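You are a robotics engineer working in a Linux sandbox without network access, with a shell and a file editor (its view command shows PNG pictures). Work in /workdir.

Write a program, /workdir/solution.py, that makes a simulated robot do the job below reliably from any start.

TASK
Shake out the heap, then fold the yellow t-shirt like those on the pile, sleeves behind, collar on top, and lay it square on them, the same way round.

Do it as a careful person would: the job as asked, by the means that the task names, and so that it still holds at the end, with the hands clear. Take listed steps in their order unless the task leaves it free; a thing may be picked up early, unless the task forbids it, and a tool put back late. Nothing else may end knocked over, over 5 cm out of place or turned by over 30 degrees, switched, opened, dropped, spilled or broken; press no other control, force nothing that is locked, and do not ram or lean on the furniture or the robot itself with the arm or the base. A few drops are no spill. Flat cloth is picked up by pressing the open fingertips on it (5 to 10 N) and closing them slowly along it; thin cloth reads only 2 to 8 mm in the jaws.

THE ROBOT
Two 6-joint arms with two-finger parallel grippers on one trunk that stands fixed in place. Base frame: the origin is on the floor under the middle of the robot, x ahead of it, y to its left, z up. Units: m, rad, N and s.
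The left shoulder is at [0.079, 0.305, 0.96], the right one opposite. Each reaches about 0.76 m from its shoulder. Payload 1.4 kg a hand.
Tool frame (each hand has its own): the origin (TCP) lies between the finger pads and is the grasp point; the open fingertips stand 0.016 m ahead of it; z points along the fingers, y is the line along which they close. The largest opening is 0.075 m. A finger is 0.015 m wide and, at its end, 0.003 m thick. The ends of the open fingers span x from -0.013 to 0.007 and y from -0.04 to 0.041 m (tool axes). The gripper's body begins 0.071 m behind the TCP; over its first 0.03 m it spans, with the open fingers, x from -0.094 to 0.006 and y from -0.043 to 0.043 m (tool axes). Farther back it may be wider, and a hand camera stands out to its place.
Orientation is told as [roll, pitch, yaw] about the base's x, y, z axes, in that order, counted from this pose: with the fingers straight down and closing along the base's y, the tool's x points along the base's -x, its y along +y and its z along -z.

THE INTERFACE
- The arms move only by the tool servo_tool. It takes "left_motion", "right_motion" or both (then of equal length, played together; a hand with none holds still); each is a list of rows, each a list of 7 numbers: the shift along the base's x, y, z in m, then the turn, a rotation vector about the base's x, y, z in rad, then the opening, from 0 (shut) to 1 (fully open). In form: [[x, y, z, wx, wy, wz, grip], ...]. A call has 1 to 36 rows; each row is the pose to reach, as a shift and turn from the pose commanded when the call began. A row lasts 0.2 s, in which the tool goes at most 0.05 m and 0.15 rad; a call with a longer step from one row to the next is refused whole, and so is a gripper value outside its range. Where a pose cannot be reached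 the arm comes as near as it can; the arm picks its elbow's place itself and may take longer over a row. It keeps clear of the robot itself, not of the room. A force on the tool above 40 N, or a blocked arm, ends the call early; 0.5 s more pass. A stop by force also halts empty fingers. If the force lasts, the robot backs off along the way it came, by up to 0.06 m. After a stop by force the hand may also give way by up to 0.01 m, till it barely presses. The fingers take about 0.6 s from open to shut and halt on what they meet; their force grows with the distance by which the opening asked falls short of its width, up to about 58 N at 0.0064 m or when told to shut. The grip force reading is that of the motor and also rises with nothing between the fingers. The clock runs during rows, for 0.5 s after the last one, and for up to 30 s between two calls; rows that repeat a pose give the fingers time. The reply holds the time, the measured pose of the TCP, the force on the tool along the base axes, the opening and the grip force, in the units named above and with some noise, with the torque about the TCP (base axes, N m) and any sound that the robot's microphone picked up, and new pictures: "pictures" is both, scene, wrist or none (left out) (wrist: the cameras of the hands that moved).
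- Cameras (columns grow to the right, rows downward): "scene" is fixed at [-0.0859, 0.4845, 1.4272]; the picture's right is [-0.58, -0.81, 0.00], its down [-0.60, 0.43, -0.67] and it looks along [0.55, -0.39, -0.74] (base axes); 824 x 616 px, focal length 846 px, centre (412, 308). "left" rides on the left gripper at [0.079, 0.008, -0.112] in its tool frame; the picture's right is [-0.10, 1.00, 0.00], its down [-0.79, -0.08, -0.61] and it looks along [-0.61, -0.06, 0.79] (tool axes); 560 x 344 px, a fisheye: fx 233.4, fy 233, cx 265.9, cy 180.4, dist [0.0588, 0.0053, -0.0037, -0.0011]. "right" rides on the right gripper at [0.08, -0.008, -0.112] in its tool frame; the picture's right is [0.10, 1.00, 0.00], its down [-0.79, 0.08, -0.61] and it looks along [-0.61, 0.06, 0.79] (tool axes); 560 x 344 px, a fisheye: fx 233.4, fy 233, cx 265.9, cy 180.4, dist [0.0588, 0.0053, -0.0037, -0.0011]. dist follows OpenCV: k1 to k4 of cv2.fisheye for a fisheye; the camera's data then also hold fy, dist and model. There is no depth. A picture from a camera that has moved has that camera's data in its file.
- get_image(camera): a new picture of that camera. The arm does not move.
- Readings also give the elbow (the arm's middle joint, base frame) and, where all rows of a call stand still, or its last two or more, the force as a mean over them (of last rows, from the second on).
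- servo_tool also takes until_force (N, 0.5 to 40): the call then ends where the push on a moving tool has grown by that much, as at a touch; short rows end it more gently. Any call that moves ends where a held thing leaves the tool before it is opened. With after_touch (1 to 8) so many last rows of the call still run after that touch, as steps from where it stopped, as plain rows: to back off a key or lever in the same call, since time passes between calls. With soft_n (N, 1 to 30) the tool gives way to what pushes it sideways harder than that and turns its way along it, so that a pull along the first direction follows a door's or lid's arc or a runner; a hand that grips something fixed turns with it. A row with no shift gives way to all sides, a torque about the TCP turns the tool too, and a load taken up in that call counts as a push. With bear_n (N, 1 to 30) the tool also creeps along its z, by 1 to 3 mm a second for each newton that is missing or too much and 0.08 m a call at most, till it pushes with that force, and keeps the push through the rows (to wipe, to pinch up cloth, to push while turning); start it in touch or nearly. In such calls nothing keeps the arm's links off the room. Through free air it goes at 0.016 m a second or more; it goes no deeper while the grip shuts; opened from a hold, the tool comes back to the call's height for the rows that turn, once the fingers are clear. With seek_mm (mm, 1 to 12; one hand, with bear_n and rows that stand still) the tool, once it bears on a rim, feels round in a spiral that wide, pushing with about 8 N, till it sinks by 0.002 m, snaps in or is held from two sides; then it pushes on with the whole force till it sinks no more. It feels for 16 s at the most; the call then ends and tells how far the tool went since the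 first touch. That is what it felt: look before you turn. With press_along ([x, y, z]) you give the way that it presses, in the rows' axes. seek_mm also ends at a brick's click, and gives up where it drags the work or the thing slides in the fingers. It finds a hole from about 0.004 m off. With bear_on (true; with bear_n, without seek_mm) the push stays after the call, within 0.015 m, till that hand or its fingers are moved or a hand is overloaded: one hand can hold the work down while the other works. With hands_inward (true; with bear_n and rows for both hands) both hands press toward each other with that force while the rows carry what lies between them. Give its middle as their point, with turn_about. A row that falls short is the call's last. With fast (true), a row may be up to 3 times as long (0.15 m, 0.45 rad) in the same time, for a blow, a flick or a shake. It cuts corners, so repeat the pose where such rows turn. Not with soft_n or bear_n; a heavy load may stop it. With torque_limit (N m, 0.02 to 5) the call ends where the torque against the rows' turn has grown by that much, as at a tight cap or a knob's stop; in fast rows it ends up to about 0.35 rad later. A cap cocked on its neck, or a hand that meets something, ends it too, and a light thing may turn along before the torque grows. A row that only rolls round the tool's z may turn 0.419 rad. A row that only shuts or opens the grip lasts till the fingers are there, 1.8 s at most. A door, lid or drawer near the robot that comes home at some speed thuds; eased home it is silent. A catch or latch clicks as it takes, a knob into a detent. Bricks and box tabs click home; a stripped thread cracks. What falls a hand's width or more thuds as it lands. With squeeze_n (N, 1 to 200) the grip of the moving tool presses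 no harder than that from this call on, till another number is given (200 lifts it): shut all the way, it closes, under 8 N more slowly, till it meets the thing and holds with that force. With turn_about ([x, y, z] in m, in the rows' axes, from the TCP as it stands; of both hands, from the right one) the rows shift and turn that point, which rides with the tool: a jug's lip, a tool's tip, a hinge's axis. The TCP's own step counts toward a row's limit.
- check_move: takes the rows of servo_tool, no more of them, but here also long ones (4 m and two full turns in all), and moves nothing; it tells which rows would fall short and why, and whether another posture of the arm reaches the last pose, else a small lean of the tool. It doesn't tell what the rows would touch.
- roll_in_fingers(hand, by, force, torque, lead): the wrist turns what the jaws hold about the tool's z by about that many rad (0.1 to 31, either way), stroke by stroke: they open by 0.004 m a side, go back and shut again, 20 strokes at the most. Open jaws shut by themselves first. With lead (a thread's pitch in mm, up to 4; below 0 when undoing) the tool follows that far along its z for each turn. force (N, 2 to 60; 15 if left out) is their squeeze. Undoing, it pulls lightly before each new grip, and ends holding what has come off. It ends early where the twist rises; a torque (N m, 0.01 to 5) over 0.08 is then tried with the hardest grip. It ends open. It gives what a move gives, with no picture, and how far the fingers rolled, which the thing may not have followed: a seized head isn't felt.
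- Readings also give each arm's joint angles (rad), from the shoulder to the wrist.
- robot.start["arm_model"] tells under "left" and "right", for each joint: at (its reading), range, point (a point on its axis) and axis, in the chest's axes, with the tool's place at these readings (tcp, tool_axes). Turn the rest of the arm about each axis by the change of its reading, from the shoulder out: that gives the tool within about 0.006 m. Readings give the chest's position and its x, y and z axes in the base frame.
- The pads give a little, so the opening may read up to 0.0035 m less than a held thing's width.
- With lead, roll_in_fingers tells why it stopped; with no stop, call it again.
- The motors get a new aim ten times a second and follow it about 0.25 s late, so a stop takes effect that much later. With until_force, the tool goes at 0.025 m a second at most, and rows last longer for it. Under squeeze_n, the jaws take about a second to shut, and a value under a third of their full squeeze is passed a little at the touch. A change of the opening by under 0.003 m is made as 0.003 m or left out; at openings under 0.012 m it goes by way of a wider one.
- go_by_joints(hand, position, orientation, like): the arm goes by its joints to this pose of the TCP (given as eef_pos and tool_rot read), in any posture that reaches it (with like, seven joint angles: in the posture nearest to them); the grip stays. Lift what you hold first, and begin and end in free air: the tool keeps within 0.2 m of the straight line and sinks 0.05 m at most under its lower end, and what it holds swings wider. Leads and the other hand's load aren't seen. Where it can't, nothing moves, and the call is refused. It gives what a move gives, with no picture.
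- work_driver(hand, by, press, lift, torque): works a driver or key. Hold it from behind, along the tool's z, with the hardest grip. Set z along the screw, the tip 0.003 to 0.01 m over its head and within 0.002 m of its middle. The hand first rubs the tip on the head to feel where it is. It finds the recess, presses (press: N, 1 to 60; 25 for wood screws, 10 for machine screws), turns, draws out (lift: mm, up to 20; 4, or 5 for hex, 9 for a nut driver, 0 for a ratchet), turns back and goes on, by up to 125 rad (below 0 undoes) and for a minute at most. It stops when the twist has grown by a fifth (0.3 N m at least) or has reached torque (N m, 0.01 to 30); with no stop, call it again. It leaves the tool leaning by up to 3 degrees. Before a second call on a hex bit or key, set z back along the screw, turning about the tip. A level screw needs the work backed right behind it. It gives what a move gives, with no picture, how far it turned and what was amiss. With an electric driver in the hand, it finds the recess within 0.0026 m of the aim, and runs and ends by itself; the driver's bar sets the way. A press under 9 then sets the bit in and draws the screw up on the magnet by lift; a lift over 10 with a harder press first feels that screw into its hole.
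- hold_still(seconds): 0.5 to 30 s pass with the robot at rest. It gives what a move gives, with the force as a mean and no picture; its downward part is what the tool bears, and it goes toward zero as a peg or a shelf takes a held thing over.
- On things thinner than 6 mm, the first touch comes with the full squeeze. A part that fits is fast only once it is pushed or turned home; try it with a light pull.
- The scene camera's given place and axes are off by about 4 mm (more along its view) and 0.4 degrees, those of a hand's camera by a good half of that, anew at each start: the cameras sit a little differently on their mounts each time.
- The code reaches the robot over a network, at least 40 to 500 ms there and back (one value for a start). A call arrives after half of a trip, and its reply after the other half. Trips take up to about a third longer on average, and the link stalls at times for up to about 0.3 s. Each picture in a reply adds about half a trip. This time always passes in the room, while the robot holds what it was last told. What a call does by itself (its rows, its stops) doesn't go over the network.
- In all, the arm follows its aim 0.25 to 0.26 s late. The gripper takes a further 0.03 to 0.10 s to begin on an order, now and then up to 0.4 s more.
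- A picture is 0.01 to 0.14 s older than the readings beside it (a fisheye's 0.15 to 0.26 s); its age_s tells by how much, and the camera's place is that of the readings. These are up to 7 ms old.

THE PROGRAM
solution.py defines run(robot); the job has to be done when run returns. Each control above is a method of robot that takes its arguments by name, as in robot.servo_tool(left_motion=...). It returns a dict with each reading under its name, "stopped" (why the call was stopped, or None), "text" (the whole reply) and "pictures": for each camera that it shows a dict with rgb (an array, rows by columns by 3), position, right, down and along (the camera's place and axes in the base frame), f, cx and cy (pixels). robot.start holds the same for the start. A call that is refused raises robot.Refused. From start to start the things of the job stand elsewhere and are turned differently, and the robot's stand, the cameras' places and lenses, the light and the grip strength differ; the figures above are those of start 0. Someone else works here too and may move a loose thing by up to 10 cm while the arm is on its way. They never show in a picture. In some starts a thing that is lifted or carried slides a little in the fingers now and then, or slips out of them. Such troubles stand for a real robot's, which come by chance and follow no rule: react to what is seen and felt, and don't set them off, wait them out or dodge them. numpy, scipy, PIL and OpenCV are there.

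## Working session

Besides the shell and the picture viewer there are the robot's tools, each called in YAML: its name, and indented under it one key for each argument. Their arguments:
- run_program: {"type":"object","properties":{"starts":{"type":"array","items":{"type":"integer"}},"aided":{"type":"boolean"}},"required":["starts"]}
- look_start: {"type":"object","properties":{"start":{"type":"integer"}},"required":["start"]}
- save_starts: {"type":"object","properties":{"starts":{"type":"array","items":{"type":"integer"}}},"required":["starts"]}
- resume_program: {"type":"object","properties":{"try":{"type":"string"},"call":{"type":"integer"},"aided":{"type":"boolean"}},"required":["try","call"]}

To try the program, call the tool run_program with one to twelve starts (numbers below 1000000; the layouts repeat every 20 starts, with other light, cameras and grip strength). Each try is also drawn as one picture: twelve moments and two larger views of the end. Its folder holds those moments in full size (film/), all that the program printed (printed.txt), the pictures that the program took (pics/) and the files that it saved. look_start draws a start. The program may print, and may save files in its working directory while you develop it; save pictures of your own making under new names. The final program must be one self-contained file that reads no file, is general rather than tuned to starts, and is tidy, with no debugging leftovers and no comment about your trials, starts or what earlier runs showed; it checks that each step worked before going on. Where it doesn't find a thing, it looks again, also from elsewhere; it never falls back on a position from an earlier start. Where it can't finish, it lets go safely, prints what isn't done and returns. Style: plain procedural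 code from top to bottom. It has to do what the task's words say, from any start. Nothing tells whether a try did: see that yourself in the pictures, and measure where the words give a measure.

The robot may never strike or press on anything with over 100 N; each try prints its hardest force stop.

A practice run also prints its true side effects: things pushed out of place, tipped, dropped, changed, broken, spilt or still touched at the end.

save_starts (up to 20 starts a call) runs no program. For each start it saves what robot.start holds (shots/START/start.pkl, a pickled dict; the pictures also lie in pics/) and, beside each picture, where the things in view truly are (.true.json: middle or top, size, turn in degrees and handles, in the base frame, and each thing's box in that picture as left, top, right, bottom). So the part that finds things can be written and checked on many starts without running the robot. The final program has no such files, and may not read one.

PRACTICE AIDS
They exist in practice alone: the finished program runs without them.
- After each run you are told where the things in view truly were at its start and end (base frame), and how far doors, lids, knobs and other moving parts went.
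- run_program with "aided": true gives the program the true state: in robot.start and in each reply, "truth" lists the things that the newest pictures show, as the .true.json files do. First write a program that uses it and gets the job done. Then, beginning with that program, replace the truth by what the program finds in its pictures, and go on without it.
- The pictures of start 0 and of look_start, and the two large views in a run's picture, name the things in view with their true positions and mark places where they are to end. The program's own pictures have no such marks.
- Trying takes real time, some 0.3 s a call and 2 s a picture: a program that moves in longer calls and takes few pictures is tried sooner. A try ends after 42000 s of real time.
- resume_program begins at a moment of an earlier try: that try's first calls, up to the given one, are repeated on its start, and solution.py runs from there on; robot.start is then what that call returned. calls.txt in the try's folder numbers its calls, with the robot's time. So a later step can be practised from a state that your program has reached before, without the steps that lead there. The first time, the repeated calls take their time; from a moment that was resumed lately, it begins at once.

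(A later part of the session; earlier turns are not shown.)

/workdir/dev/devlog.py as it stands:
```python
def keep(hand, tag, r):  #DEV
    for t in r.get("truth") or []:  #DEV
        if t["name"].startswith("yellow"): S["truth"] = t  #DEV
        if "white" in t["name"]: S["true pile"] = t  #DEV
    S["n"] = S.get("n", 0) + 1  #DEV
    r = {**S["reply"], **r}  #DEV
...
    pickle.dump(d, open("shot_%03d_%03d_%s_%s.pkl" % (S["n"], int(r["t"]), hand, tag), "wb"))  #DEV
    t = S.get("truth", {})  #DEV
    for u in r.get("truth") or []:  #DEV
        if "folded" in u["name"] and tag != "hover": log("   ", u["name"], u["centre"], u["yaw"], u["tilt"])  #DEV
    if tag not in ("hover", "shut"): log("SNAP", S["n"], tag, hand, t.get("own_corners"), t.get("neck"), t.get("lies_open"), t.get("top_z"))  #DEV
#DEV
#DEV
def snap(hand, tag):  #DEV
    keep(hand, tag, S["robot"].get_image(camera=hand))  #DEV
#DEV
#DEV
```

```bash
cd /workdir; cat dev/mk.sh; wc -l dev/m1.py dev/m2.py dev/devlog.py dev/m3.py dev/m4.py; cat dev/m1.py
```

```text
#!/bin/bash
cd /workdir/dev; f=""; for n in m1 m2 devlog m3 m4 "$@"; do f="$f $n.py"; done; cat $f > ../solution.py
  414 dev/m1.py
  289 dev/m2.py
   19 dev/devlog.py
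  183 dev/m3.py
  536 dev/m4.py
 1441 total
"""Shakes out the yellow t-shirt, folds it and lays it on the pile.

The shirt is lifted, shaken and laid out until it lies flat on its front. Both sides are folded
onto its back and the hem onto the shoulders. It is then turned over, turned round and lifted
onto the pile.
"""
import itertools
import math
import pickle  #DEV
import time  #DEV

import cv2
import numpy as np
from scipy.ndimage import gaussian_filter1d, maximum_filter1d
from scipy.optimize import least_squares
from scipy.spatial.transform import Rotation
np.set_printoptions(precision=3, suppress=True, linewidth=200)  #DEV

# The robot
HANDS = ("left", "right")
BASE = {"left": np.array([0.06, 0.3, 0.96]), "right": np.array([0.06, -0.3, 0.96])}
LOW = np.array([-2.5, -1.5, 0.06, -1.51, -1.5, -2.03])
HIGH = np.array([2.5, 2.03, 3.03, 1.51, 1.5, 2.03])
UP = np.array([0.0, 0.0, 1.0])
DOWN = np.diag([-1.0, 1.0, -1.0])
TOOL = np.array([0.044, 0.0, 0.1663])
WIDEST = 0.075
BEAM = (np.array([-0.166, -0.435, 0.8]), np.array([0.166, 0.435, 0.86]))
SHELL = np.array([[x, side * y, z, radius] for side in (1, -1) for x, y, z, radius in (
    (0.005, 0.02, 0.01, 0.002), (0.004, 0.03, -0.043, 0.005), (-0.039, 0.018, -0.034, 0.015), (0.091, 0, -0.119, 0.01),
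    (-0.004, 0.035, -0.065, 0.01), (-0.076, 0.025, -0.067, 0.023), (-0.049, 0, -0.144, 0.026))])
TIPS = np.array([[0.007, 0, 0.016], [-0.013, 0, 0.016]])
HULL = np.array([[x, y, -0.071] for x in (-0.094, 0.006) for y in (-0.055, 0, 0.055)]
                + [[x, y, -0.035] for x in (-0.045, 0.007) for y in (-0.05, 0, 0.05)]
                + [[x, y, z] for x in (0.062, 0.1) for y in (-0.022, 0.022) for z in (-0.095, -0.13)])
FINGER = np.array([[0.008, -0.001, 0.018], [0.008, 0.005, 0.018], [-0.014, -0.001, 0.018], [-0.014, 0.005, 0.018],
                   [0.008, -0.001, -0.065], [0.008, 0.03, -0.045], [0.008, 0.03, -0.065], [-0.07, -0.001, -0.05],
                   [-0.07, 0.03, -0.05]])
PALM = np.array([[x, y, z] for x in (0.008, -0.02, -0.09) for y in (-0.046, 0.046) for z in (-0.06, -0.085)])
WRIST_PLAY = np.array([0.05, 0.02, 0.035])
LOOKOUT = np.array([-0.12, -0.04, 1.02, 1.38, -0.07, -1.88])
CLOSING = ((0.5, 0.25), (0.75, 0.5), (0.9, 0.75), (1, 1), (1, 1))
LEANS = sorted(itertools.product(np.arange(-2, 2, 0.08), repeat=2), key=np.linalg.norm)[:1400]

# The table and the shirts
TABLE_Z = 0.74
WALL = (np.array([0.7071, -0.7071]), 0.575)
PILE_Z = 0.782
SHIRT_WIDTH, SHIRT_LENGTH = 0.31, 0.425
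FOLDED_WIDTH, FOLDED_LENGTH = 0.189, 0.229
PILE_EDGES = np.array([0.0925, 0.0925, 0.115, 0.108])
PRINT_OFFSET = 0.035
HEM_PLACE, TIPS_PLACE = np.array([0.276, 0.296]), np.array([0.6, 0.21])
RUNWAY = (np.array([0.245, 0.25]), np.array([0.946, -0.324]))
LAUNCH = (np.array([0.35, 0.46]), np.array([1.0, 0.0]))
BLADE_LEAN, BLADE_OFFSET = 0.56, 0.028

# The map of the table as seen from above
CELL = 0.002
CORNER = np.array([-0.25, -0.25])
GRID = np.stack(np.meshgrid(np.arange(-0.25, 0.95, CELL), np.arange(-0.25, 1.1, CELL)), -1)

TIME_LIMIT = 520

S = {}


class Trouble(Exception):
    """A step did not work."""


def log(*a):  #DEV
    with open("log.txt", "a") as f:  #DEV
        print(*a, file=f)  #DEV
#DEV
#DEV
# ---------------------------------------------------------------- geometry

def rot(v):
    return cv2.Rodrigues(np.asarray(v, float))[0]


def rotvec(R):
    return Rotation.from_matrix(R).as_rotvec()


def norm(v):
    return np.linalg.norm(v, axis=-1)


def unit(v):
    return np.asarray(v, float) / (norm(v) + 1e-12)


def wrap(a):
    return (a + np.pi) % (2 * np.pi) - np.pi


def at(xy, z):
    return np.array([xy[0], xy[1], z])


def heading(a):
    return np.stack([np.cos(a), np.sin(a)], -1)


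def bearing(v):
    return math.atan2(v[1], v[0])


def left_of(v):
    return np.stack([-v[..., 1], v[..., 0]], -1)


def local(points, frame):
    """A frame is an origin and a direction; gives how far the points lie to its left and along it."""
    return (points - frame[0]) @ np.array([left_of(frame[1]), frame[1]]).T


def world(points, frame):
    return frame[0] + np.asarray(points) @ np.array([left_of(frame[1]), frame[1]])


def off_pile(points, pile):
    """How far the points lie outside of the pile's edges."""
    return norm(np.maximum(np.abs(local(points, pile)) - [FOLDED_WIDTH / 2, FOLDED_LENGTH / 2], 0))


def ground(xy):
    return PILE_Z + 0.012 if S["pile"] and off_pile(xy, S["pile"]) < 0.01 else TABLE_Z


# ---------------------------------------------------------------- the arms

def forward(hand, q):
    """The pose that the robot reads at these joint angles."""
    out = at(heading(q[0]), 0)
    a = q[1] + q[2] + q[3]
    upper, fore, last, across = (math.sin(b) * out + math.cos(b) * UP
                                 for b in (q[1], q[1] + q[2] - 0.24, a, a + np.pi / 2))
    wrist = BASE[hand] + 0.02 * out + 0.264 * upper + 0.2522 * fore + 0.074 * last
    R = np.column_stack([across, np.cross(UP, out), last]) @ rot([-q[4], 0, 0]) @ rot([0, 0, q[5]])
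    return wrist + R @ TOOL, R


def inverse(hand, p, R):
    """The joint angles for a pose as the robot reads it, whatever their ranges."""
    w = p - R @ TOOL - BASE[hand]
    az = bearing(w)
    out, side = at(heading(az), 0), at(heading(az + np.pi / 2), 0)
    a = math.atan2(R[:, 2] @ out, R[2, 2])
    if a < -0.6:
        a += 2 * np.pi
    across = math.cos(a) * out - math.sin(a) * UP
    r, h = w @ out - 0.02 - 0.074 * math.sin(a), w[2] - 0.074 * math.cos(a)
    c = min(1, max(-1, (r * r + h * h - 0.264 ** 2 - 0.2522 ** 2) / (2 * 0.264 * 0.2522)))
    bend = math.acos(c)
    first = math.atan2(r, h) - math.atan2(0.2522 * math.sin(bend), 0.264 + 0.2522 * c)
    return np.array([az, first, bend + 0.24, a - first - bend - 0.24, math.asin(min(1, max(-1, R[:, 2] @ side))),
                     math.atan2(-(across @ R[:, 1]), across @ R[:, 0])])


def set_offsets(wrist):
    """The left wrist's joints are off their readings by so much, yet the hand's place reads true where it starts."""
    offsets = S["offsets"]["left"] = np.r_[0, 0, 0, wrist]
    S["shift"]["left"] = forward("left", S["home"])[0] - forward("left", S["home"] + offsets)[0]


def true_pose(hand, q):
    p, R = forward(hand, q + S["offsets"][hand])
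    return p + S["shift"][hand], R


def joints(hand, p, R):
    """What the joints read when the hand truly has that pose."""
    return inverse(hand, p - S["shift"][hand], R) - S["offsets"][hand]


def as_read(hand, p, R):
    return forward(hand, joints(hand, p, R))


def azimuth(hand, p):
    return bearing(p[:2] - BASE[hand][:2])


def posed(yaw, lean):
    """The tool turned by yaw, its fingers leaning toward the level vector lean by its length."""
    return rot([lean[1], -lean[0], 0]) @ rot(yaw * UP) @ DOWN


def split(R):
    """The yaw and the lean of an orientation."""
    lean = unit(R[:2, 2]) * math.acos(np.clip(-R[2, 2], -1, 1))
    return bearing((rot([-lean[1], lean[0], 0]) @ R @ DOWN)[:, 0]), lean


def room(p, R):
    """How far the gripper stays from the beam, the shoulders and the wall."""
    x, y, z = balls = (p + SHELL[:, :3] @ R.T).T
    to_beam = norm(np.maximum(np.maximum(BEAM[0] - balls.T, balls.T - BEAM[1]), 0))
    to_shoulder = norm(np.column_stack([x, np.abs(y), np.maximum(z - 0.02, 0.96)]) - BASE["left"]) - 0.065
    return (np.min([to_beam, to_shoulder, WALL[1] - WALL[0] @ [x, y]], 0) - SHELL[:, 3]).min()


def allowed(hand, p, R, floor=TABLE_Z, slack=0.0):
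    """Whether the arm reaches the pose with the gripper clear of the table, the wall and the robot."""
    q = joints(hand, p, R)
    return (q[2] > 0.55 + 14 * slack and np.all(q > LOW + slack) and np.all(q < HIGH - slack)
            and p[2] + (HULL @ R[2]).min() > floor + 0.012 and room(p, R) > 0.008 + 0.4 * slack)


def clearance(poses):
    """About how much room is left between the two arms."""
    parts = []
    for hand, (p, R) in poses.items():
        q = joints(hand, p, R) + S["offsets"][hand]
        upper, fore, across = (at(math.sin(a) * heading(q[0]), math.cos(a)) for a in (q[1], q[1] + q[2] - 0.24, q[1:4].sum() + np.pi / 2))
        shoulder, wrist = BASE[hand] + S["shift"][hand] + at(0.02 * heading(q[0]), 0), p - R @ TOOL
        elbow = shoulder + 0.264 * upper
        chain = [shoulder, elbow, elbow + 0.2522 * fore, wrist - 0.04 * across, wrist, p + R @ [-0.044, 0, -0.09]]
        links = np.vstack([np.linspace(a, b, 10) for a, b in zip(chain, chain[1:])])
        parts.append((np.vstack([links, p + HULL @ R.T]), np.repeat([0.058, 0.03, 0], [40, 10, len(HULL)])))
    (a, thick_a), (b, thick_b) = parts
    return (norm(a[:, None] - b) - thick_a[:, None] - thick_b).min()


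def pose_at(hand, p, yaw, lean=(0, 0), slack=0.01):
    """A pose at p, or else just above it, with the yaw and the lean nearest to those wished."""
    az = azimuth(hand, p)
    yaw = az + np.clip(wrap(yaw - az), -1.8, 1.8)
    for rise in np.arange(0, 0.1, 0.015):
        for extra in LEANS:
            R = posed(yaw, np.add(lean, extra))
            if allowed(hand, p + rise * UP, R, slack=slack):
                return p + rise * UP, R
    raise Trouble("a place is out of reach")


def turned_yaw(hand, p, turn):
    """The yaw at p for a hand that turns by so much on its way there, as far as its wrist allows."""
    here, R = measured(hand)
    roll = wrap(split(R)[0] - azimuth(hand, here)) + turn + azimuth(hand, here) - azimuth(hand, p)
    return azimuth(hand, p) + np.clip(roll, -1.8, 1.8)


def lifted(hand, pose, rise):
    return pose_at(hand, pose[0] + rise * UP, *split(pose[1]))


def stance(hand, edge, way, bite, lean=(0, 0), roll=0.0, dip=0.09):
    """How to stand on the cloth with one fingertip bite inside its edge and the other one outside; or None.

    Gives place, orientation, closing direction and opening. The outer finger dips a little lower, so that
    it scoops the cloth toward the inner one. Where the edge is too far away the bite goes deeper.
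    """
    best = None
    for depth in bite + np.array([0, 0.012, 0.025, 0.04]):
        spot, opening = edge + depth * way, min(depth + 0.018, WIDEST)
        az = azimuth(hand, spot)
        for off, flip in itertools.product(sorted(np.arange(-1.4, 1.41, 0.1), key=abs), (0, np.pi)):
            axis = heading(bearing(way) + off)
            yaw = az + wrap(bearing(axis) + np.pi / 2 + flip - az)
            wish = heading(yaw) @ lean
            for tilt in sorted(np.arange(-0.77, 0.78, 0.07), key=lambda t: abs(t - wish)):
                cost = (abs(off) + 0.6 * abs(tilt - wish) + 3 * max(abs(tilt) - 0.57, 0) + 0.15 * abs(yaw - az - roll)
                        + 25 * (depth - bite) + 600 * (depth - bite) ** 2)
                if best and cost >= best[0]:
                    continue
                R = rot(dip * np.cross(at(axis, 0), UP)) @ posed(yaw, tilt * heading(yaw))
                tips = TIPS @ R.T
                lowest = np.average(tips, 0, np.exp(-(tips[:, 2] - tips[:, 2].min()) / 0.004))
                p = at(spot - opening / 2 * axis - lowest[:2], ground(spot) - tips[:, 2].min())
                if (allowed(hand, p, R, slack=0.02) and allowed(hand, p + 0.04 * UP, R)
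                        and allowed(hand, p + at(opening / 2 * axis, -0.015), R, floor=0, slack=0.01)):
                    best = (cost, p, R, axis, opening)
                    break
    return best and best[1:]


def reading(hand):
    reply = S["reply"]
    return np.array(reply[hand + "_eef_pos"]), Rotation.from_euler("xyz", reply[hand + "_tool_rot"]).as_matrix() @ DOWN


def measured(hand):
    return true_pose(hand, inverse(hand, *reading(hand)))


def fingertips(hand):
    p, R = measured(hand)
    return p + 0.016 * R[:, 2]


def holds(hand, least=0.0005):
    return S["grip"][hand] == 0 and least < S["reply"][hand + "_opening"] < 0.035


def play(paths, rest=0, pressing=False, **options):
    """paths: hand -> rows of place, orientation and grip. So many rows of rest follow.

    A move counts from where the hand stands, or from its last command if it is pressing on something.
    """
    count = max(map(len, paths.values())) + rest
    paths = {h: [(*S["origin"][h], None)] + rows + rows[-1:] * (count - len(rows)) for h, rows in paths.items()}
    for i in range(0, count, 36):
        motions, goals = {}, {h: rows[i:i + 37][-1] for h, rows in paths.items()}
        for h, rows in paths.items():
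            (p0, R0, _), *read = [(*as_read(h, p, R), grip) for p, R, grip in rows[i:i + 37]]
            motions[h + "_motion"] = [[*map(float, p - p0), *map(float, rotvec(R @ R0.T)), float(grip)] for p, R, grip in read]
        t0 = time.time()  #DEV
        try:
            S["reply"] = S["robot"].servo_tool(**motions, **options)
        except S["robot"].Refused as refusal:
            raise Trouble(f"a move was refused: {refusal}")
        for h, (p, R, g) in goals.items():  #DEV
            r, m = S["reply"], measured(h)  #DEV
            log("  t=%.1f (%.0fs)" % (r["t"], time.time() - t0), h, "to", p, "y%.1f" % split(R)[0], np.round(split(R)[1], 1), "err", m[0] - p, rotvec(m[1] @ R.T), "F", r[h + "_force"], "open", r[h + "_opening"], r["stopped"] or "", [v for k, v in r.items() if k.startswith(h + " hand")] or "", r.get("sound", ""))  #DEV
        for h, (p, R, grip) in goals.items():
            S["grip"][h], S["origin"][h] = grip, measured(h)
        if S["reply"]["stopped"]:
            raise Trouble(f"a move was stopped: {S['reply']['stopped']}")
        if any(norm(measured(h)[0] - p) > 0.045 or norm(rotvec(measured(h)[1] @ R.T)) > 0.3 for h, (p, R, _) in goals.items()):
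            raise Trouble("an arm fell short of its goal")
        if pressing:
            S["origin"].update({h: goal[:2] for h, goal in goals.items()})


def line(a, b, grip, step=0.04, least=1):
    turn = rotvec(b[1] @ a[1].T)
    n = max(least, math.ceil(norm(b[0] - a[0]) / step), math.ceil(norm(turn) / 0.13))
    return [(a[0] + (b[0] - a[0]) * k / n, rot(turn * k / n) @ a[1], grip) for k in range(1, n + 1)]


def into_rows(paths, grip, step):
    """Cuts finely drawn paths of equal length into the rows of a move."""
    costs = [[max(norm(b[0] - a[0]) / step, norm(rotvec(b[1] @ a[1].T)) / 0.14, 1e-6) for a, b in zip(read, read[1:])]
             for read in ([as_read(h, *pose) for pose in path] for h, path in paths.items())]
    clock = np.concatenate([[0], np.cumsum(np.max(costs, 0))])
    marks = np.interp(np.linspace(0, clock[-1], math.ceil(clock[-1]) + 1)[1:], clock, np.arange(len(clock)))
    rows = {h: [] for h in paths}
    for (h, path), mark in itertools.product(paths.items(), marks):
        i = min(int(mark), len(path) - 2)
        (p, R), (p1, R1) = path[i:i + 2]
        rows[h].append((p + (p1 - p) * (mark - i), rot(rotvec(R1 @ R.T) * (mark - i)) @ R, grip))
    return rows


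def swing(hand, goal, grip):
    """Rows that take an empty hand to the goal by its joints, by a higher way if it would come near the beam."""
    ends = [S["origin"][hand], goal]
    for rise in (0, 0.06, 0.12):
        keys = [ends[0], *(lifted(hand, pose, rise) for pose in ends if rise and pose[0][2] < 0.9), goal]
        angles = [joints(hand, *pose) for pose in keys]
        path = [true_pose(hand, q) for a, b in zip(angles, angles[1:]) for q in np.linspace(a, b, 25)[1:]][:-1]
        if min(room(*pose) for pose in path) > min(0.005, *(room(*pose) - 0.003 for pose in ends)):
            break
    return into_rows({hand: [ends[0]] + path + [goal]}, grip, 0.047)[hand]


def in_turns(rows):
    """Holds one of two arms back for a while, if they would come too near each other on their ways."""
    def least(paths):
        return min(clearance({h: path[min(i, len(path) - 1)][:2] for h, path in paths.items()})
                   for i in range(max(map(len, paths.values()))))

    if len(rows) < 2:
        return rows
    options = [{**rows, h: [(*S["origin"][h], S["grip"][h])] * wait + rows[h]}
               for h, wait in (("right", 0), ("right", 8), ("left", 8), ("right", 16))]
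    return max(options, key=lambda paths: round(min(least(paths), 0.03), 2))


def carry_path(hand, points, R_end, counts):
    """Poses through the points that lean outward as far as the arm needs."""
    p0, R0 = S["origin"][hand]
    (yaw0, lean0), (yaw1, lean1) = split(R0), split(R_end)
    yaw0 = azimuth(hand, p0) + wrap(yaw0 - azimuth(hand, p0))
    yaw1 = azimuth(hand, points[-1]) + wrap(yaw1 - azimuth(hand, points[-1]))
    legs = [np.linspace(a, b, n + 1)[1:] for a, b, n in zip([p0] + points, points, counts)]
    places = np.vstack([p0] + legs)
    outward = np.array([azimuth(hand, p) for p in places])
    yaws = np.clip(np.linspace(yaw0, yaw1, len(places)), outward - 1.9, outward + 1.9)
    leans = np.linspace(lean0, lean1, len(places))
    needs = [0]
    for p, yaw, lean, out in zip(places[1:], yaws[1:], leans[1:], heading(outward[1:])):
        fitting = (e + 0.03 * (e > 0) for e in np.arange(0, 2.1, 0.04) if allowed(hand, p, posed(yaw, lean + e * out)))
        needs.append(next(fitting, needs[-1]))
    gone = np.concatenate([[0], np.cumsum(norm(np.diff(places, axis=0)))])
    path = [(p0, R0)]
    for p, yaw, lean, out, need, s in list(zip(places, yaws, leans, heading(outward), needs, gone))[1:]:
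        early = min(np.max(needs - 3 * np.abs(gone - s)), 6 * s, 6 * (gone[-1] - s))
        R = posed(yaw, lean + max(early, need) * out)
        path.append((p, R if allowed(hand, p, R) else posed(yaw, lean + need * out)))
    return path


def move_held(rows, **options):
    """Plays rows with the shirt in hand, in short stretches, and checks the hold after each."""
    count = max(map(len, rows.values()))
    for part in np.array_split(range(count), math.ceil(count / 10)):
        play({h: path[max(part[0] - 1, 0):part[-1] + 1] for h, path in rows.items()}, **options)
        if not all(map(holds, rows)):
            raise Trouble("the shirt slipped out of the fingers")


def carry(plans, step=0.047):
    """plans: hand -> (places on the way, last pose). The hands pass their places together."""
    points = {h: [*via, end[0]] for h, (via, end) in plans.items()}
    legs = np.max([norm(np.diff([S["origin"][h][0]] + points[h], axis=0)) for h in plans], 0)
    counts = np.maximum(np.ceil(legs / 0.012).astype(int), 2)
    move_held(into_rows({h: carry_path(h, points[h], end[1], counts) for h, (_, end) in plans.items()}, 0, step))
```

```bash
cd /workdir; cat dev/m2.py dev/devlog.py
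```

```text
# ---------------------------------------------------------------- seeing

def cells(xy):
    return (np.asarray(xy) - CORNER) / CELL


def disc(radius):
    size = 2 * round(radius / CELL) + 1
    return cv2.getStructuringElement(cv2.MORPH_ELLIPSE, (size, size))


def grown(mask, radius):
    return cv2.dilate(mask.astype(np.uint8), disc(radius)) > 0


def sample(image, points):
    where = cells(points).astype(np.float32)
    return cv2.remap(image.astype(np.float32), where[..., 0], where[..., 1], cv2.INTER_LINEAR)


def project(cam, points, widest=1.08):
    """The pixels of points given in the tool's frame."""
    x, y, z = np.moveaxis((points - cam["position"]) @ cam["axes"], -1, 0)
    r = np.hypot(x, y) + 1e-9
    a = np.arctan2(r, z)
    bent = np.where(a < widest, a * np.polyval([*cam["dist"][::-1], 1], a * a), 50) / r
    return np.stack([cam["cx"] + cam["f"] * bent * x, cam["cy"] + cam["fy"] * bent * y], -1)


def picture(hand, tag=""):
    """A new picture from the hand's camera, with the gripper blacked out."""
    reply = S["robot"].get_image(camera=hand)
    keep(hand, tag, reply)  #DEV
    cam = dict(reply["pictures"][hand])
    p, R = reading(hand)
    cam.update(rgb=np.maximum(cam["rgb"], 1), hand=hand, joints=inverse(hand, p, R), position=(cam["position"] - p) @ R,
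               axes=R.T @ np.column_stack([cam["right"], cam["down"], cam["along"]]))
    finger = FINGER + [0, S["reply"][hand + "_opening"] / 2, 0]
    for part in (finger, finger * [1, -1, 1], PALM):
        cv2.fillConvexPoly(cam["rgb"], cv2.convexHull(np.int32(project(cam, part, 3))), (0, 0, 0))
    return cam


def from_above(cam, z):
    """The picture as a map, if all lay at the height z."""
    p, R = true_pose(cam["hand"], cam["joints"])
    pixels = project(cam, (np.dstack([GRID, np.full(GRID.shape[:2], z)]) - p) @ R).astype(np.float32)
    top = cv2.remap(cam["rgb"], pixels[..., 0], pixels[..., 1], cv2.INTER_LINEAR)
    return top * ~grown(top.max(-1) == 0, CELL)[..., None]


def colours(top):
    """Masks of the yellow cloth, the bare wood, the blue print and pale things."""
    rgb = cv2.GaussianBlur(top.astype(np.float32), (0, 0), 0.8) + 4
    red, green = np.log(rgb[..., 0] / rgb[..., 1]), np.log(rgb[..., 1] / rgb[..., 2])
    score = green - 2 * red
    lit = (rgb.max(-1) > 28) & (top.max(-1) > 0)
    warm = lit & (red > 0.14) & (green > 0.18) & (score < 0.15)
    cast, warmth = -0.15, 0.7
    if warm.sum() > 500:
        cast, warmth = np.clip(np.median(score[warm]), -0.35, 0.05), np.median((red + green)[warm])
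    sure = lit & (score > cast + 0.45) & (green > 0.6)
    margin, dimmest = 0.35, 0
    if sure.sum() > 100:
        margin, dimmest = np.clip(0.36 * (np.median(score[sure]) - cast), 0.22, 0.45), 0.36 * np.median(rgb[sure, 0])
    yellow = lit & (score > cast + margin) & (green > 0.42) & (red > -0.1) & (rgb[..., 0] > dimmest)
    blue = lit & (red < -0.2) & (green < 0.25) & (rgb[..., 1] > 50)
    pale = lit & ~blue & (red + green < warmth - 0.33) & (rgb[..., 1] > 70)
    return dict(yellow=yellow, blue=blue, pale=pale, wood=lit & ~yellow & ~pale & (red > 0.14) & (green > 0.18))


def largest(mask):
    """The outline of the mask's largest patch, and the patch with its holes filled."""
    mask = cv2.morphologyEx(mask.astype(np.uint8), cv2.MORPH_OPEN, disc(0.003))
    found = cv2.findContours(mask, cv2.RETR_EXTERNAL, cv2.CHAIN_APPROX_NONE)[0]
    if not found:
        return np.zeros((0, 2)), mask > 0
    best = max(found, key=cv2.contourArea)
    return best[:, 0] * CELL + CORNER, cv2.drawContours(np.zeros_like(mask), [best], -1, 1, -1) > 0


def read_view(cams, z):
    """A map from pictures of the lookout posture, with the shirt's patch and outline."""
    top = from_above(cams[0], z)
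    for cam in cams[1:]:
        top = np.where(top.any(-1, keepdims=True), top, from_above(cam, z))
    view = dict(colours(top), cam=cams[0], z=z, unseen=~top.any(-1), light=top[..., :2].mean(-1))
    view["top"] = top  #DEV
    patch = largest(view["yellow"])[1]
    view["outline"], view["patch"] = largest(view["yellow"] | (view["blue"] & grown(patch, 0.02)))
    return view


def shift_of(view, cam, xy, reach):
    """How far the cloth round xy lies in a close picture from where the view has it, and how well the two agree."""
    close = colours(from_above(cam, view["z"]))
    steps = np.arange(-0.11, 0.111, CELL)
    wider = np.arange(-0.11 - reach, 0.111 + reach, CELL)
    window, area = (np.stack(np.meshgrid(s, s), -1) for s in (steps, wider))
    votes = sample(close["yellow"] | close["blue"], xy + window) - sample(close["wood"], xy + window)
    votes *= np.exp(-0.5 * (norm(window) / 0.05) ** 2).astype(np.float32)
    fit = cv2.matchTemplate(2 * sample(view["patch"], xy + area) - 1, votes, cv2.TM_CCORR)
    shifts = window[0, 0] - area[:fit.shape[0], :fit.shape[1]]
    best = np.unravel_index(np.argmax(fit - 200 * (norm(shifts) / reach) ** 2), fit.shape)
    return shifts[best], fit[best] / (np.abs(votes).sum() + 1)


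def sight(cam, xy, z):
    """The line of sight to a point of the map: joint readings, then its start and direction in the tool's frame."""
    p, R = true_pose(cam["hand"], cam["joints"])
    return cam["joints"], cam["position"], (at(xy, z) - p) @ R - cam["position"]


def calibrate():
    """Finds the left wrist's offsets with which its far and close sights of the same places agree best."""
    def spot(z, q, eye, ray):
        p, R = true_pose("left", q)
        eye, ray = p + R @ eye, R @ ray
        return (eye + ray * (z - eye[2]) / ray[2])[:2]

    def faults(x):
        set_offsets(x * WRIST_PLAY)
        return np.concatenate([x, *((spot(z, *far) - spot(z, *close)) / doubt for z, doubt, far, close in S["sights"])])

    fit = least_squares(faults, S["offsets"]["left"][3:] / WRIST_PLAY, loss="soft_l1", xtol=0.01)
    set_offsets(np.clip(fit.x, -3, 3) * WRIST_PLAY)
    S["origin"]["left"] = measured("left")
    log("eps", S["offsets"]["left"][3:])  #DEV


def share(mask, frame, across, along):
    """The part of a rectangle in the frame that the mask covers."""
    return sample(mask, world(np.stack(np.meshgrid(np.linspace(*across, 40), np.linspace(*along, 40)), -1), frame)).mean()


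def find_tips(view):
    """The corners and ends of the cloth, sharpest first: place, the way into the cloth, and bluntness."""
    outline, kernel = view["outline"], disc(0.035).astype(np.float32)
    blunt = sample(cv2.filter2D(view["patch"].astype(np.float32), -1, kernel / kernel.sum()), outline[None])[0]
    cloth = GRID[view["patch"]]
    tips = []
    for i in np.argsort(blunt):
        near = norm(outline - outline[i]) < 0.025
        if (blunt[i] < 0.42 or not tips) and blunt[i] <= blunt[near].min() and all(norm(outline[i] - t[0]) > 0.02 for t in tips):
            tips.append((outline[i], unit(cloth[norm(cloth - outline[i]) < 0.05].mean(0) - outline[i]), blunt[i]))
    return tips


def stitches(view, frame, across):
    """How plainly a dark line of stitches runs along the edge on which the frame stands."""
    strip = world(np.stack(np.meshgrid(np.linspace(*across, 80), np.arange(-0.03, 0.08, 0.001)), -1), frame)
    edge = gaussian_filter1d((1 - sample(view["patch"], strip)[:59]).sum(0), 3).round().astype(int)
    light = np.log(5 + np.take_along_axis(sample(view["light"], strip), edge + np.arange(8, 29)[:, None], 0))
    dark = maximum_filter1d((light[:-8] + light[8:]) / 2 - light[4:-4], 3, axis=0)[1:-1]
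    return np.quantile(dark, 0.2, axis=1).max()


def find_hem(view, tips, expected):
    """The frame on the middle of the hem that points into the shirt, and the hem's width; or None.

    A doubtful hem counts if it lies at an expected place.
    """
    best, patch = (1.0, None), view["patch"]
    for (right, _, blunt_right), (left, _, blunt_left) in itertools.permutations(tips, 2):
        half = norm(left - right) / 2
        if not 0.115 < half < 0.18:
            continue
        frame = ((left + right) / 2, -left_of(unit(left - right)))
        middle = (0.03 - half, half - 0.03)
        body = share(patch, frame, middle, (0.025, 0.13)) - share(patch, frame, (-half, half), (-0.06, -0.02))
        if body < 0.85:
            continue
        straight = share(patch, frame, middle, (0.003, 0.015)) - share(patch, frame, middle, (-0.015, -0.003))
        flank = min(share(patch, frame, (s * (half - 0.035), s * (half - 0.015)), (0.02, 0.16))
                    - share(patch, frame, (s * (half + 0.015), s * (half + 0.035)), (0.02, 0.16)) for s in (1, -1))
        score = (body + 0.3 * straight + 0.4 * flank - 2.5 * abs(2 * half - SHIRT_WIDTH) - max(blunt_left, blunt_right)
                 + 11 * np.clip(stitches(view, frame, middle), 0, 0.05) + 0.4 * any(norm(frame[0] - xy) < 0.06 for xy in expected))
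        if score > 0.8: log("   hem?", right, left, "score %.2f body %.2f straight %.2f flank %.2f width %.3f seam %.3f" % (score, body, straight, flank, 2 * half, stitches(view, frame, middle)))  #DEV
        if score > best[0]:
            best = (score, (frame, 2 * half))
    return best[1]


def square_up(view, frame, sides):
    """Fits the frame to the hem and to the given sides of the shirt."""
    for window in (0.04, 0.025, 0.015):
        u, w = local(view["outline"], frame).T
        rows, gaps = [[1, 0, 0], [0, 1, 0], [0, 0, 0.5]], [0, 0, 0]
        for i in np.flatnonzero((np.abs(u) < 0.08 + 0.02 * len(sides)) & (np.abs(w) < window)):
            rows.append([0, 1, -u[i]])
            gaps.append(w[i])
        for side in sides:
            for i in np.flatnonzero((np.abs(u - side * SHIRT_WIDTH / 2) < window) & (w > 0.03) & (w < 0.21)):
                rows.append([1, 0, w[i]])
                gaps.append(u[i] - side * SHIRT_WIDTH / 2)
        across, along, turn = np.linalg.lstsq(np.array(rows), np.array(gaps), rcond=None)[0]
        frame = (world([across, along], frame), heading(bearing(frame[1]) + turn))
    return frame


def follow(before, frame, view, side):
    """Finds a frame of an earlier view again, by the part of the outline that a fold on this side leaves alone."""
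    def window(margin):
        return np.stack(np.meshgrid(np.arange(-140 - margin, 141 + margin), np.arange(-135 - margin, 136 + margin)), -1) * CELL

    centre = np.array([0, SHIRT_LENGTH / 2])
    middle = (world(centre, frame), frame[1])
    rim = grown(before["patch"], 0.02) & grown(~before["patch"], 0.02)
    votes = sample((2.0 * before["patch"] - 1) * rim, world(window(0), middle)) * (side * window(0)[..., 0] < 0.06)
    best = (0.6, None)
    for way in heading(bearing(frame[1]) + np.radians(np.arange(-15, 15.1, 1))):
        fit = cv2.matchTemplate(2 * sample(view["patch"], world(window(55), (middle[0], way))) - 1, votes, cv2.TM_CCORR)
        row, column = np.unravel_index(fit.argmax(), fit.shape)
        if fit.max() / np.abs(votes).sum() > best[0]:
            origin = world((np.array([column, row]) - 55) * CELL - centre, (middle[0], way))
            best = (fit.max() / np.abs(votes).sum(), (origin, way))
    log("FOLLOW", best)  #DEV
    if not best[1]:
        raise Trouble("the shirt has lost its shape")
    return best[1]


def outermost(view, frame, side, along):
    """The point of the outline that lies farthest out on one side, within a stretch of the frame."""
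    u, w = local(view["outline"], frame).T
    inside = (w > along[0]) & (w < along[1])
    if not inside.any():
        raise Trouble("the shirt is not where it lay")
    far = np.max(side * u[inside])
    return np.array([side * far, np.median(w[inside & (side * u > far - 0.005)])])


def ends_at(view, frame, across):
    """Where the cloth begins and ends along the frame, on a line parallel to it."""
    u, w = local(view["outline"], frame).T
    w = w[np.abs(u - across) < 0.008]
    if not len(w):
        raise Trouble("the shirt is not where it lay")
    return w.min(), w.max()


def reaches(view, frame):
    """How far a folded shirt reaches to the frame's left, right, front and back: along most of each edge, and at the most."""
    places, found = local(view["outline"], frame), []
    for (axis, half), side in itertools.product(((0, 0.09), (1, 0.07)), (1, -1)):
        out, along = side * places[:, axis], places[:, 1 - axis]
        profile = [out[np.abs(along - t) < 0.005].max(initial=0) for t in np.linspace(-half, half, 15)]
        found.append((np.median(profile), out.max()))
    return np.transpose(found)


def print_of(view, cloth):
    """The middle and the area of the blue print that lies on the given cloth."""
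    count, labels, stats, middles = cv2.connectedComponentsWithStats(view["blue"].astype(np.uint8))
    for i in 1 + np.argsort(-stats[1:, cv2.CC_STAT_AREA])[:6]:
        blob = labels == i
        if cloth[grown(blob, 0.016) & ~grown(blob, 0.008)].mean() > 0.6:
            return middles[i] * CELL + CORNER, stats[i, cv2.CC_STAT_AREA] * CELL ** 2
    return None, 0.0


def fit_folded(votes, guesses, reach):
    """The frame, near one of the guesses, of the folded shirt's rectangle that takes in the most votes."""
    steps = np.arange(-0.13 - reach, 0.13 + reach, CELL)
    window = np.stack(np.meshgrid(steps, steps), -1)
    size = tuple(2 * round(s / 2 / CELL) + 1 for s in (FOLDED_WIDTH, FOLDED_LENGTH))
    best = None
    for guess in guesses:
        score = cv2.GaussianBlur(cv2.blur(sample(votes, world(window, guess)), size), (0, 0), 3)
        score -= 0.01 * (norm(window) / reach) ** 2 + (norm(window) > reach)
        i = np.unravel_index(score.argmax(), score.shape)
        if best is None or score[i] > best[0]:
            best = (score[i], (world(window[i], guess), guess[1]))
    return best


def find_folded(view, colour, collars=np.arange(0, 6.28, 0.1)):
    """The frame on the middle of a folded shirt of that colour that points to its collar; or None."""
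    spot, area = print_of(view, view[colour])
    if area < 0.001:
        return None
    votes = (view[colour] | view["blue"]) * 1.0 - view["wood"]
    _, frame = fit_folded(votes, [(spot + PRINT_OFFSET * way, way) for way in heading(collars)], 0.02)
    ways = heading(bearing(frame[1]) + np.radians(np.arange(-6, 6.1, 0.5)))
    score, frame = fit_folded(votes, [(frame[0], way) for way in ways], 0.03)
    log("FOLDED", colour, frame, "score %.2f print" % score, local(spot, frame), area)  #DEV
    return frame if score > 0.45 else None


def keep(hand, tag, r):  #DEV
    for t in r.get("truth") or []:  #DEV
        if t["name"].startswith("yellow"): S["truth"] = t  #DEV
        if "white" in t["name"]: S["true pile"] = t  #DEV
    S["n"] = S.get("n", 0) + 1  #DEV
    r = {**S["reply"], **r}  #DEV
    d = dict(hand=hand, cam=r["pictures"][hand], truth=r.get("truth"), tag=tag, t=r["t"], wrist=S["offsets"]["left"][3:], home=S["home"], seen_pile=S["pile"], pile=S.get("true pile"), frame=S.get("frame"))  #DEV
    if hand != "scene": d.update(pose=reading(hand), q=r[hand + "_joint angles"], opening=r[hand + "_opening"])  #DEV
    pickle.dump(d, open("shot_%03d_%03d_%s_%s.pkl" % (S["n"], int(r["t"]), hand, tag), "wb"))  #DEV
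    t = S.get("truth", {})  #DEV
    for u in r.get("truth") or []:  #DEV
        if "folded" in u["name"] and tag != "hover": log("   ", u["name"], u["centre"], u["yaw"], u["tilt"])  #DEV
    if tag not in ("hover", "shut"): log("SNAP", S["n"], tag, hand, t.get("own_corners"), t.get("neck"), t.get("lies_open"), t.get("top_z"))  #DEV
#DEV
#DEV
def snap(hand, tag):  #DEV
    keep(hand, tag, S["robot"].get_image(camera=hand))  #DEV
#DEV
#DEV
```

```bash
cd /workdir; cat dev/m3.py
```

```text
# ---------------------------------------------------------------- looking and handling

def lookout(spin):
    return {"left": swing("left", true_pose("left", LOOKOUT + [spin, 0, 0, 0, 0, 0]), 0.1)}


def parking():
    return {"right": swing("right", pose_at("right", np.array([0.38, -0.23, 0.98]), 0.3), 0.1)}


def look(spin, tag=""):
    """A picture from the left arm's lookout posture, turned by spin, with the right arm out of the way."""
    play({**lookout(spin), **parking()}, rest=2)
    return picture("left", tag)


def spin_for(xy):
    return float(np.clip(azimuth("left", xy) + 0.25, 0, 2.1))


def overview(tag, z=TABLE_Z + 0.004, spin=0.0):
    """A map with the whole shirt on it, from as many sides as that takes."""
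    calibrate()
    cams = []
    for extra in (0, 0.4, -0.35, 0.9, 1.6):
        cams.append(look(min(spin + extra, 2.3), tag if not cams else "more"))
        view = read_view(cams, z)
        found = view["patch"].sum() * CELL ** 2 > 0.01
        if found and (len(cams) > 2 or not (grown(view["patch"], 0.006) & view["unseen"]).any()):
            return view
    raise Trouble("the shirt is not to be seen")


def press_and_close(stances):
    """Presses the open fingertips on the cloth with about 8 N and closes them along it, the inner one standing still."""
    rows, grips = {}, {h: opening / WIDEST for h, (*_, opening) in stances.items()}
    stiffness = {h: 1200 * max(1, 0.42 / norm(p[:2] - BASE[h][:2])) ** 2 for h, (p, *_) in stances.items()}
    for h, (p, R, _, _) in stances.items():
        depth = 4.8 / stiffness[h] - 0.0035 * norm(R[:2, 2])
        high, near, deep = ((p + z * UP, R) for z in (0.032, 0.012, -depth))
        rows[h] = swing(h, high, grips[h]) + line(high, near, grips[h], 0.021) + line(near, deep, grips[h], 0.007)
    play(rows, pressing=True)
    for _ in range(4):
        lack = {h: 8 - S["reply"][h + "_force"][2] for h in stances}
        rows = {h: [(S["origin"][h][0] - np.clip(lack[h] / stiffness[h], -0.008, 0.006) * UP, R, grips[h])]
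                for h, (_, R, _, _) in stances.items() if not -7 < lack[h] < 3}
        if not rows:
            break
        play(rows, pressing=True)
    play({h: [(S["origin"][h][0] + at(axis, 0) * opening / 2 * slid, R, grips[h] * (1 - shut)) for slid, shut in CLOSING]
          for h, (_, R, axis, opening) in stances.items()}, pressing=True)


def inward(grasps, lean):
    """Leans of that size that point the two hands toward each other."""
    across = unit(grasps["left"][0] - grasps["right"][0])
    return {"left": -lean * across, "right": lean * across}


def pinch(view, grasps, bite=0.022, leans=None, rolls=None, doubt=0.005):
    """grasps: hand -> (a point on the cloth's edge, the way into the cloth). Gives the bite that took hold.

    Each hand corrects its aim by a close picture. One that comes up with too little looks again and bites deeper.
    """
    shifts = {h: np.zeros(2) for h in grasps}
    rolls = dict(rolls or {h: 0 for h in grasps})

    def stance_of(h, depth=bite, dip=0.09):
        edge, way = grasps[h]
        found = stance(h, edge + shifts[h], way, depth, leans[h] if leans else (0, 0), rolls[h], dip)
        if not found:
            raise Trouble("the shirt's edge is out of reach")
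        rolls[h] = wrap(split(found[1])[0] - azimuth(h, found[0]))
        return found

    rows = {}
    for h in grasps:
        *pose, _, opening = stance_of(h)
        high = lifted(h, pose, 0.09)
        rows[h] = swing(h, high, opening / WIDEST) + line(high, lifted(h, pose, 0.06), opening / WIDEST, 0.03)
        log("PINCH", h, grasps[h], split(pose[1]), "r %.3f" % norm(pose[0][:2] - BASE[h][:2]), "opening %.3f" % opening)  #DEV
    for depth, dip, enough in ((bite, 0.09, 0.00195), (bite + 0.009, 0.16, 0.0014), (bite + 0.022, 0.04, 0.0012)):
        play(in_turns(rows), rest=1)
        for h in rows:
            before, edge, cam = shifts[h], grasps[h][0], picture(h, "hover")
            shifts[h], agreement = shift_of(view, cam, edge, 0.08)
            log("shift", h, shifts[h], "agree %.2f" % agreement)  #DEV
            if norm(shifts[h] - before) > 0.025:
                play({h: swing(h, lifted(h, stance_of(h)[:2], 0.06), S["grip"][h])}, rest=2)
                cam = picture(h, "hover")
                shifts[h], agreement = shift_of(view, cam, edge, 0.08)
                log("shift again", h, shifts[h], "agree %.2f" % agreement)  #DEV
            if agreement < 0.5:
                raise Trouble("the shirt is not where it lay")
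            if h == "left" and depth == bite:
                S["sights"].append((view["z"], doubt, sight(view["cam"], edge, view["z"]), sight(cam, edge + shifts[h], view["z"])))
        press_and_close({h: stance_of(h, depth, dip) for h in rows})
        rows = {h: line(S["origin"][h], lifted(h, measured(h), 0.07), 0.7, least=4) for h in rows if not holds(h, enough)}
        if not rows:
            return depth
        log("EMPTY", list(rows), [S["reply"][h + "_opening"] for h in rows])  #DEV
    raise Trouble("the fingers got no hold on the shirt")


def release(hands, away=(0, 0), opening=0.035, sweep=(0, 0), apart=0.0):
    """Opens the hands and lifts them off. With sweep, they first stroke the edge that they held down flat."""
    rows, grip = {}, opening / WIDEST
    for h in hands:
        p, R = S["origin"][h]
        rows[h] = line((p, R), (p + (0.003 + opening / 2 * abs(R[2, 1])) * UP, R), grip, least=3)
        if norm(sweep):
            p, R = pose_at(h, p + at(sweep, 0.006), *split(R))
            rows[h] += line(rows[h][-1], (p, R), grip, 0.02)
        aside = (apart if h == "left" else -apart) * left_of(heading(azimuth(h, p)))
        out = pose_at(h, p - (0.025 + 0.04 * norm(R[:2, 2])) * R[:, 2] + at(away + aside, 0), *split(R))
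        rows[h] += line(rows[h][-1], out, grip, 0.02) + line(out, lifted(h, out, 0.08), grip)
    play(rows)


def let_go():
    """Puts down what the hands still hold, well on the table, and takes them up from it."""
    for _ in range(3):
        try:
            high = [h for h in HANDS if holds(h) and fingertips(h)[2] > ground(fingertips(h)[:2]) + 0.07]
            others = [h for h in HANDS if h not in high and (S["grip"][h] == 0 or fingertips(h)[2] < TABLE_Z + 0.09)]
            if others:
                release(others, apart=0.05 * (len(others) - 1))
            if len(high) == 1:
                play(parking() if high == ["left"] else lookout(1.0))
            if high:
                middle = np.mean([measured(h)[0] for h in high], 0)
                move = at([0.44, 0.28 if "left" in high else 0.15], middle[2]) - middle
                lows = {h: at(measured(h)[0] + move, TABLE_Z + 0.05) for h in high}
                carry({h: ([measured(h)[0] + move], pose_at(h, low, turned_yaw(h, low, 0))) for h, low in lows.items()})
                release(high)
            return
        except Trouble as trouble:
            print("While letting go:", trouble)
    play({h: [(*S["origin"][h], 0.5)] * 3 for h in HANDS})


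def lay(tops, ends, height=0.042):
    """Lifts the shirt to the tops, shakes it there and draws it out over the table to the ends."""
    hands = list(tops)

    def yaw_for(h, places):
        if len(hands) == 1:
            return 0.0
        now = measured("left")[0] - measured("right")[0]
        return turned_yaw(h, places[h], wrap(bearing(places["left"] - places["right"]) - bearing(now)))

    drag = np.mean([ends[h] - tops[h][:2] for h in hands], 0)
    high = {h: pose_at(h, tops[h], yaw_for(h, tops)) for h in hands}
    low = {h: pose_at(h, at(ends[h], TABLE_Z + height), yaw_for(h, ends), -0.5 * unit(drag)) for h in hands}
    carry({h: ([measured(h)[0] + 0.1 * UP], high[h]) for h in hands})
    jerk = at(0.06 * unit(drag), -0.1)
    move_held({h: [(p + k * jerk, R, 0) for k in (1, 1, 0, 0, 1, 1, 0, 0, 0)] for h, (p, R) in high.items()}, fast=True)
    snap("scene", "hang")  #DEV
    carry({h: ([at(tops[h], TABLE_Z + 0.028 + 0.9 * norm(drag))], low[h]) for h in hands})
    return unit(drag)


def both(middle, across, span):
    """Places for the two hands, span apart on a line in the direction across."""
    reach = np.zeros(len(middle))
    reach[:2] = span / 2 * heading(across)
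    return {"left": middle + reach, "right": middle - reach}


def turn_over(hands, way, steps, lean, step):
    """Carries the held edge through steps of distance along way and height; the fingers end leaning back."""
    plans = {}
    for h in hands:
        R, tip = measured(h)[1], fingertips(h)
        yaw, tilt = split(R)
        kept = tilt - (tilt @ way) * way if len(hands) > 1 else np.zeros(2)
        tips = [tip + at(gone * way, height) for gone, height in steps]
        R_end = pose_at(h, tips[-1] + 0.016 * UP, yaw, kept - lean * way)[1]
        points = [p - 0.016 * unit(R[:, 2] + (R_end - R)[:, 2] * (k + 1) / len(tips)) for k, p in enumerate(tips)]
        plans[h] = (points[:-1], pose_at(h, points[-1], yaw, split(R_end)[1]))
    carry(plans, step)
```

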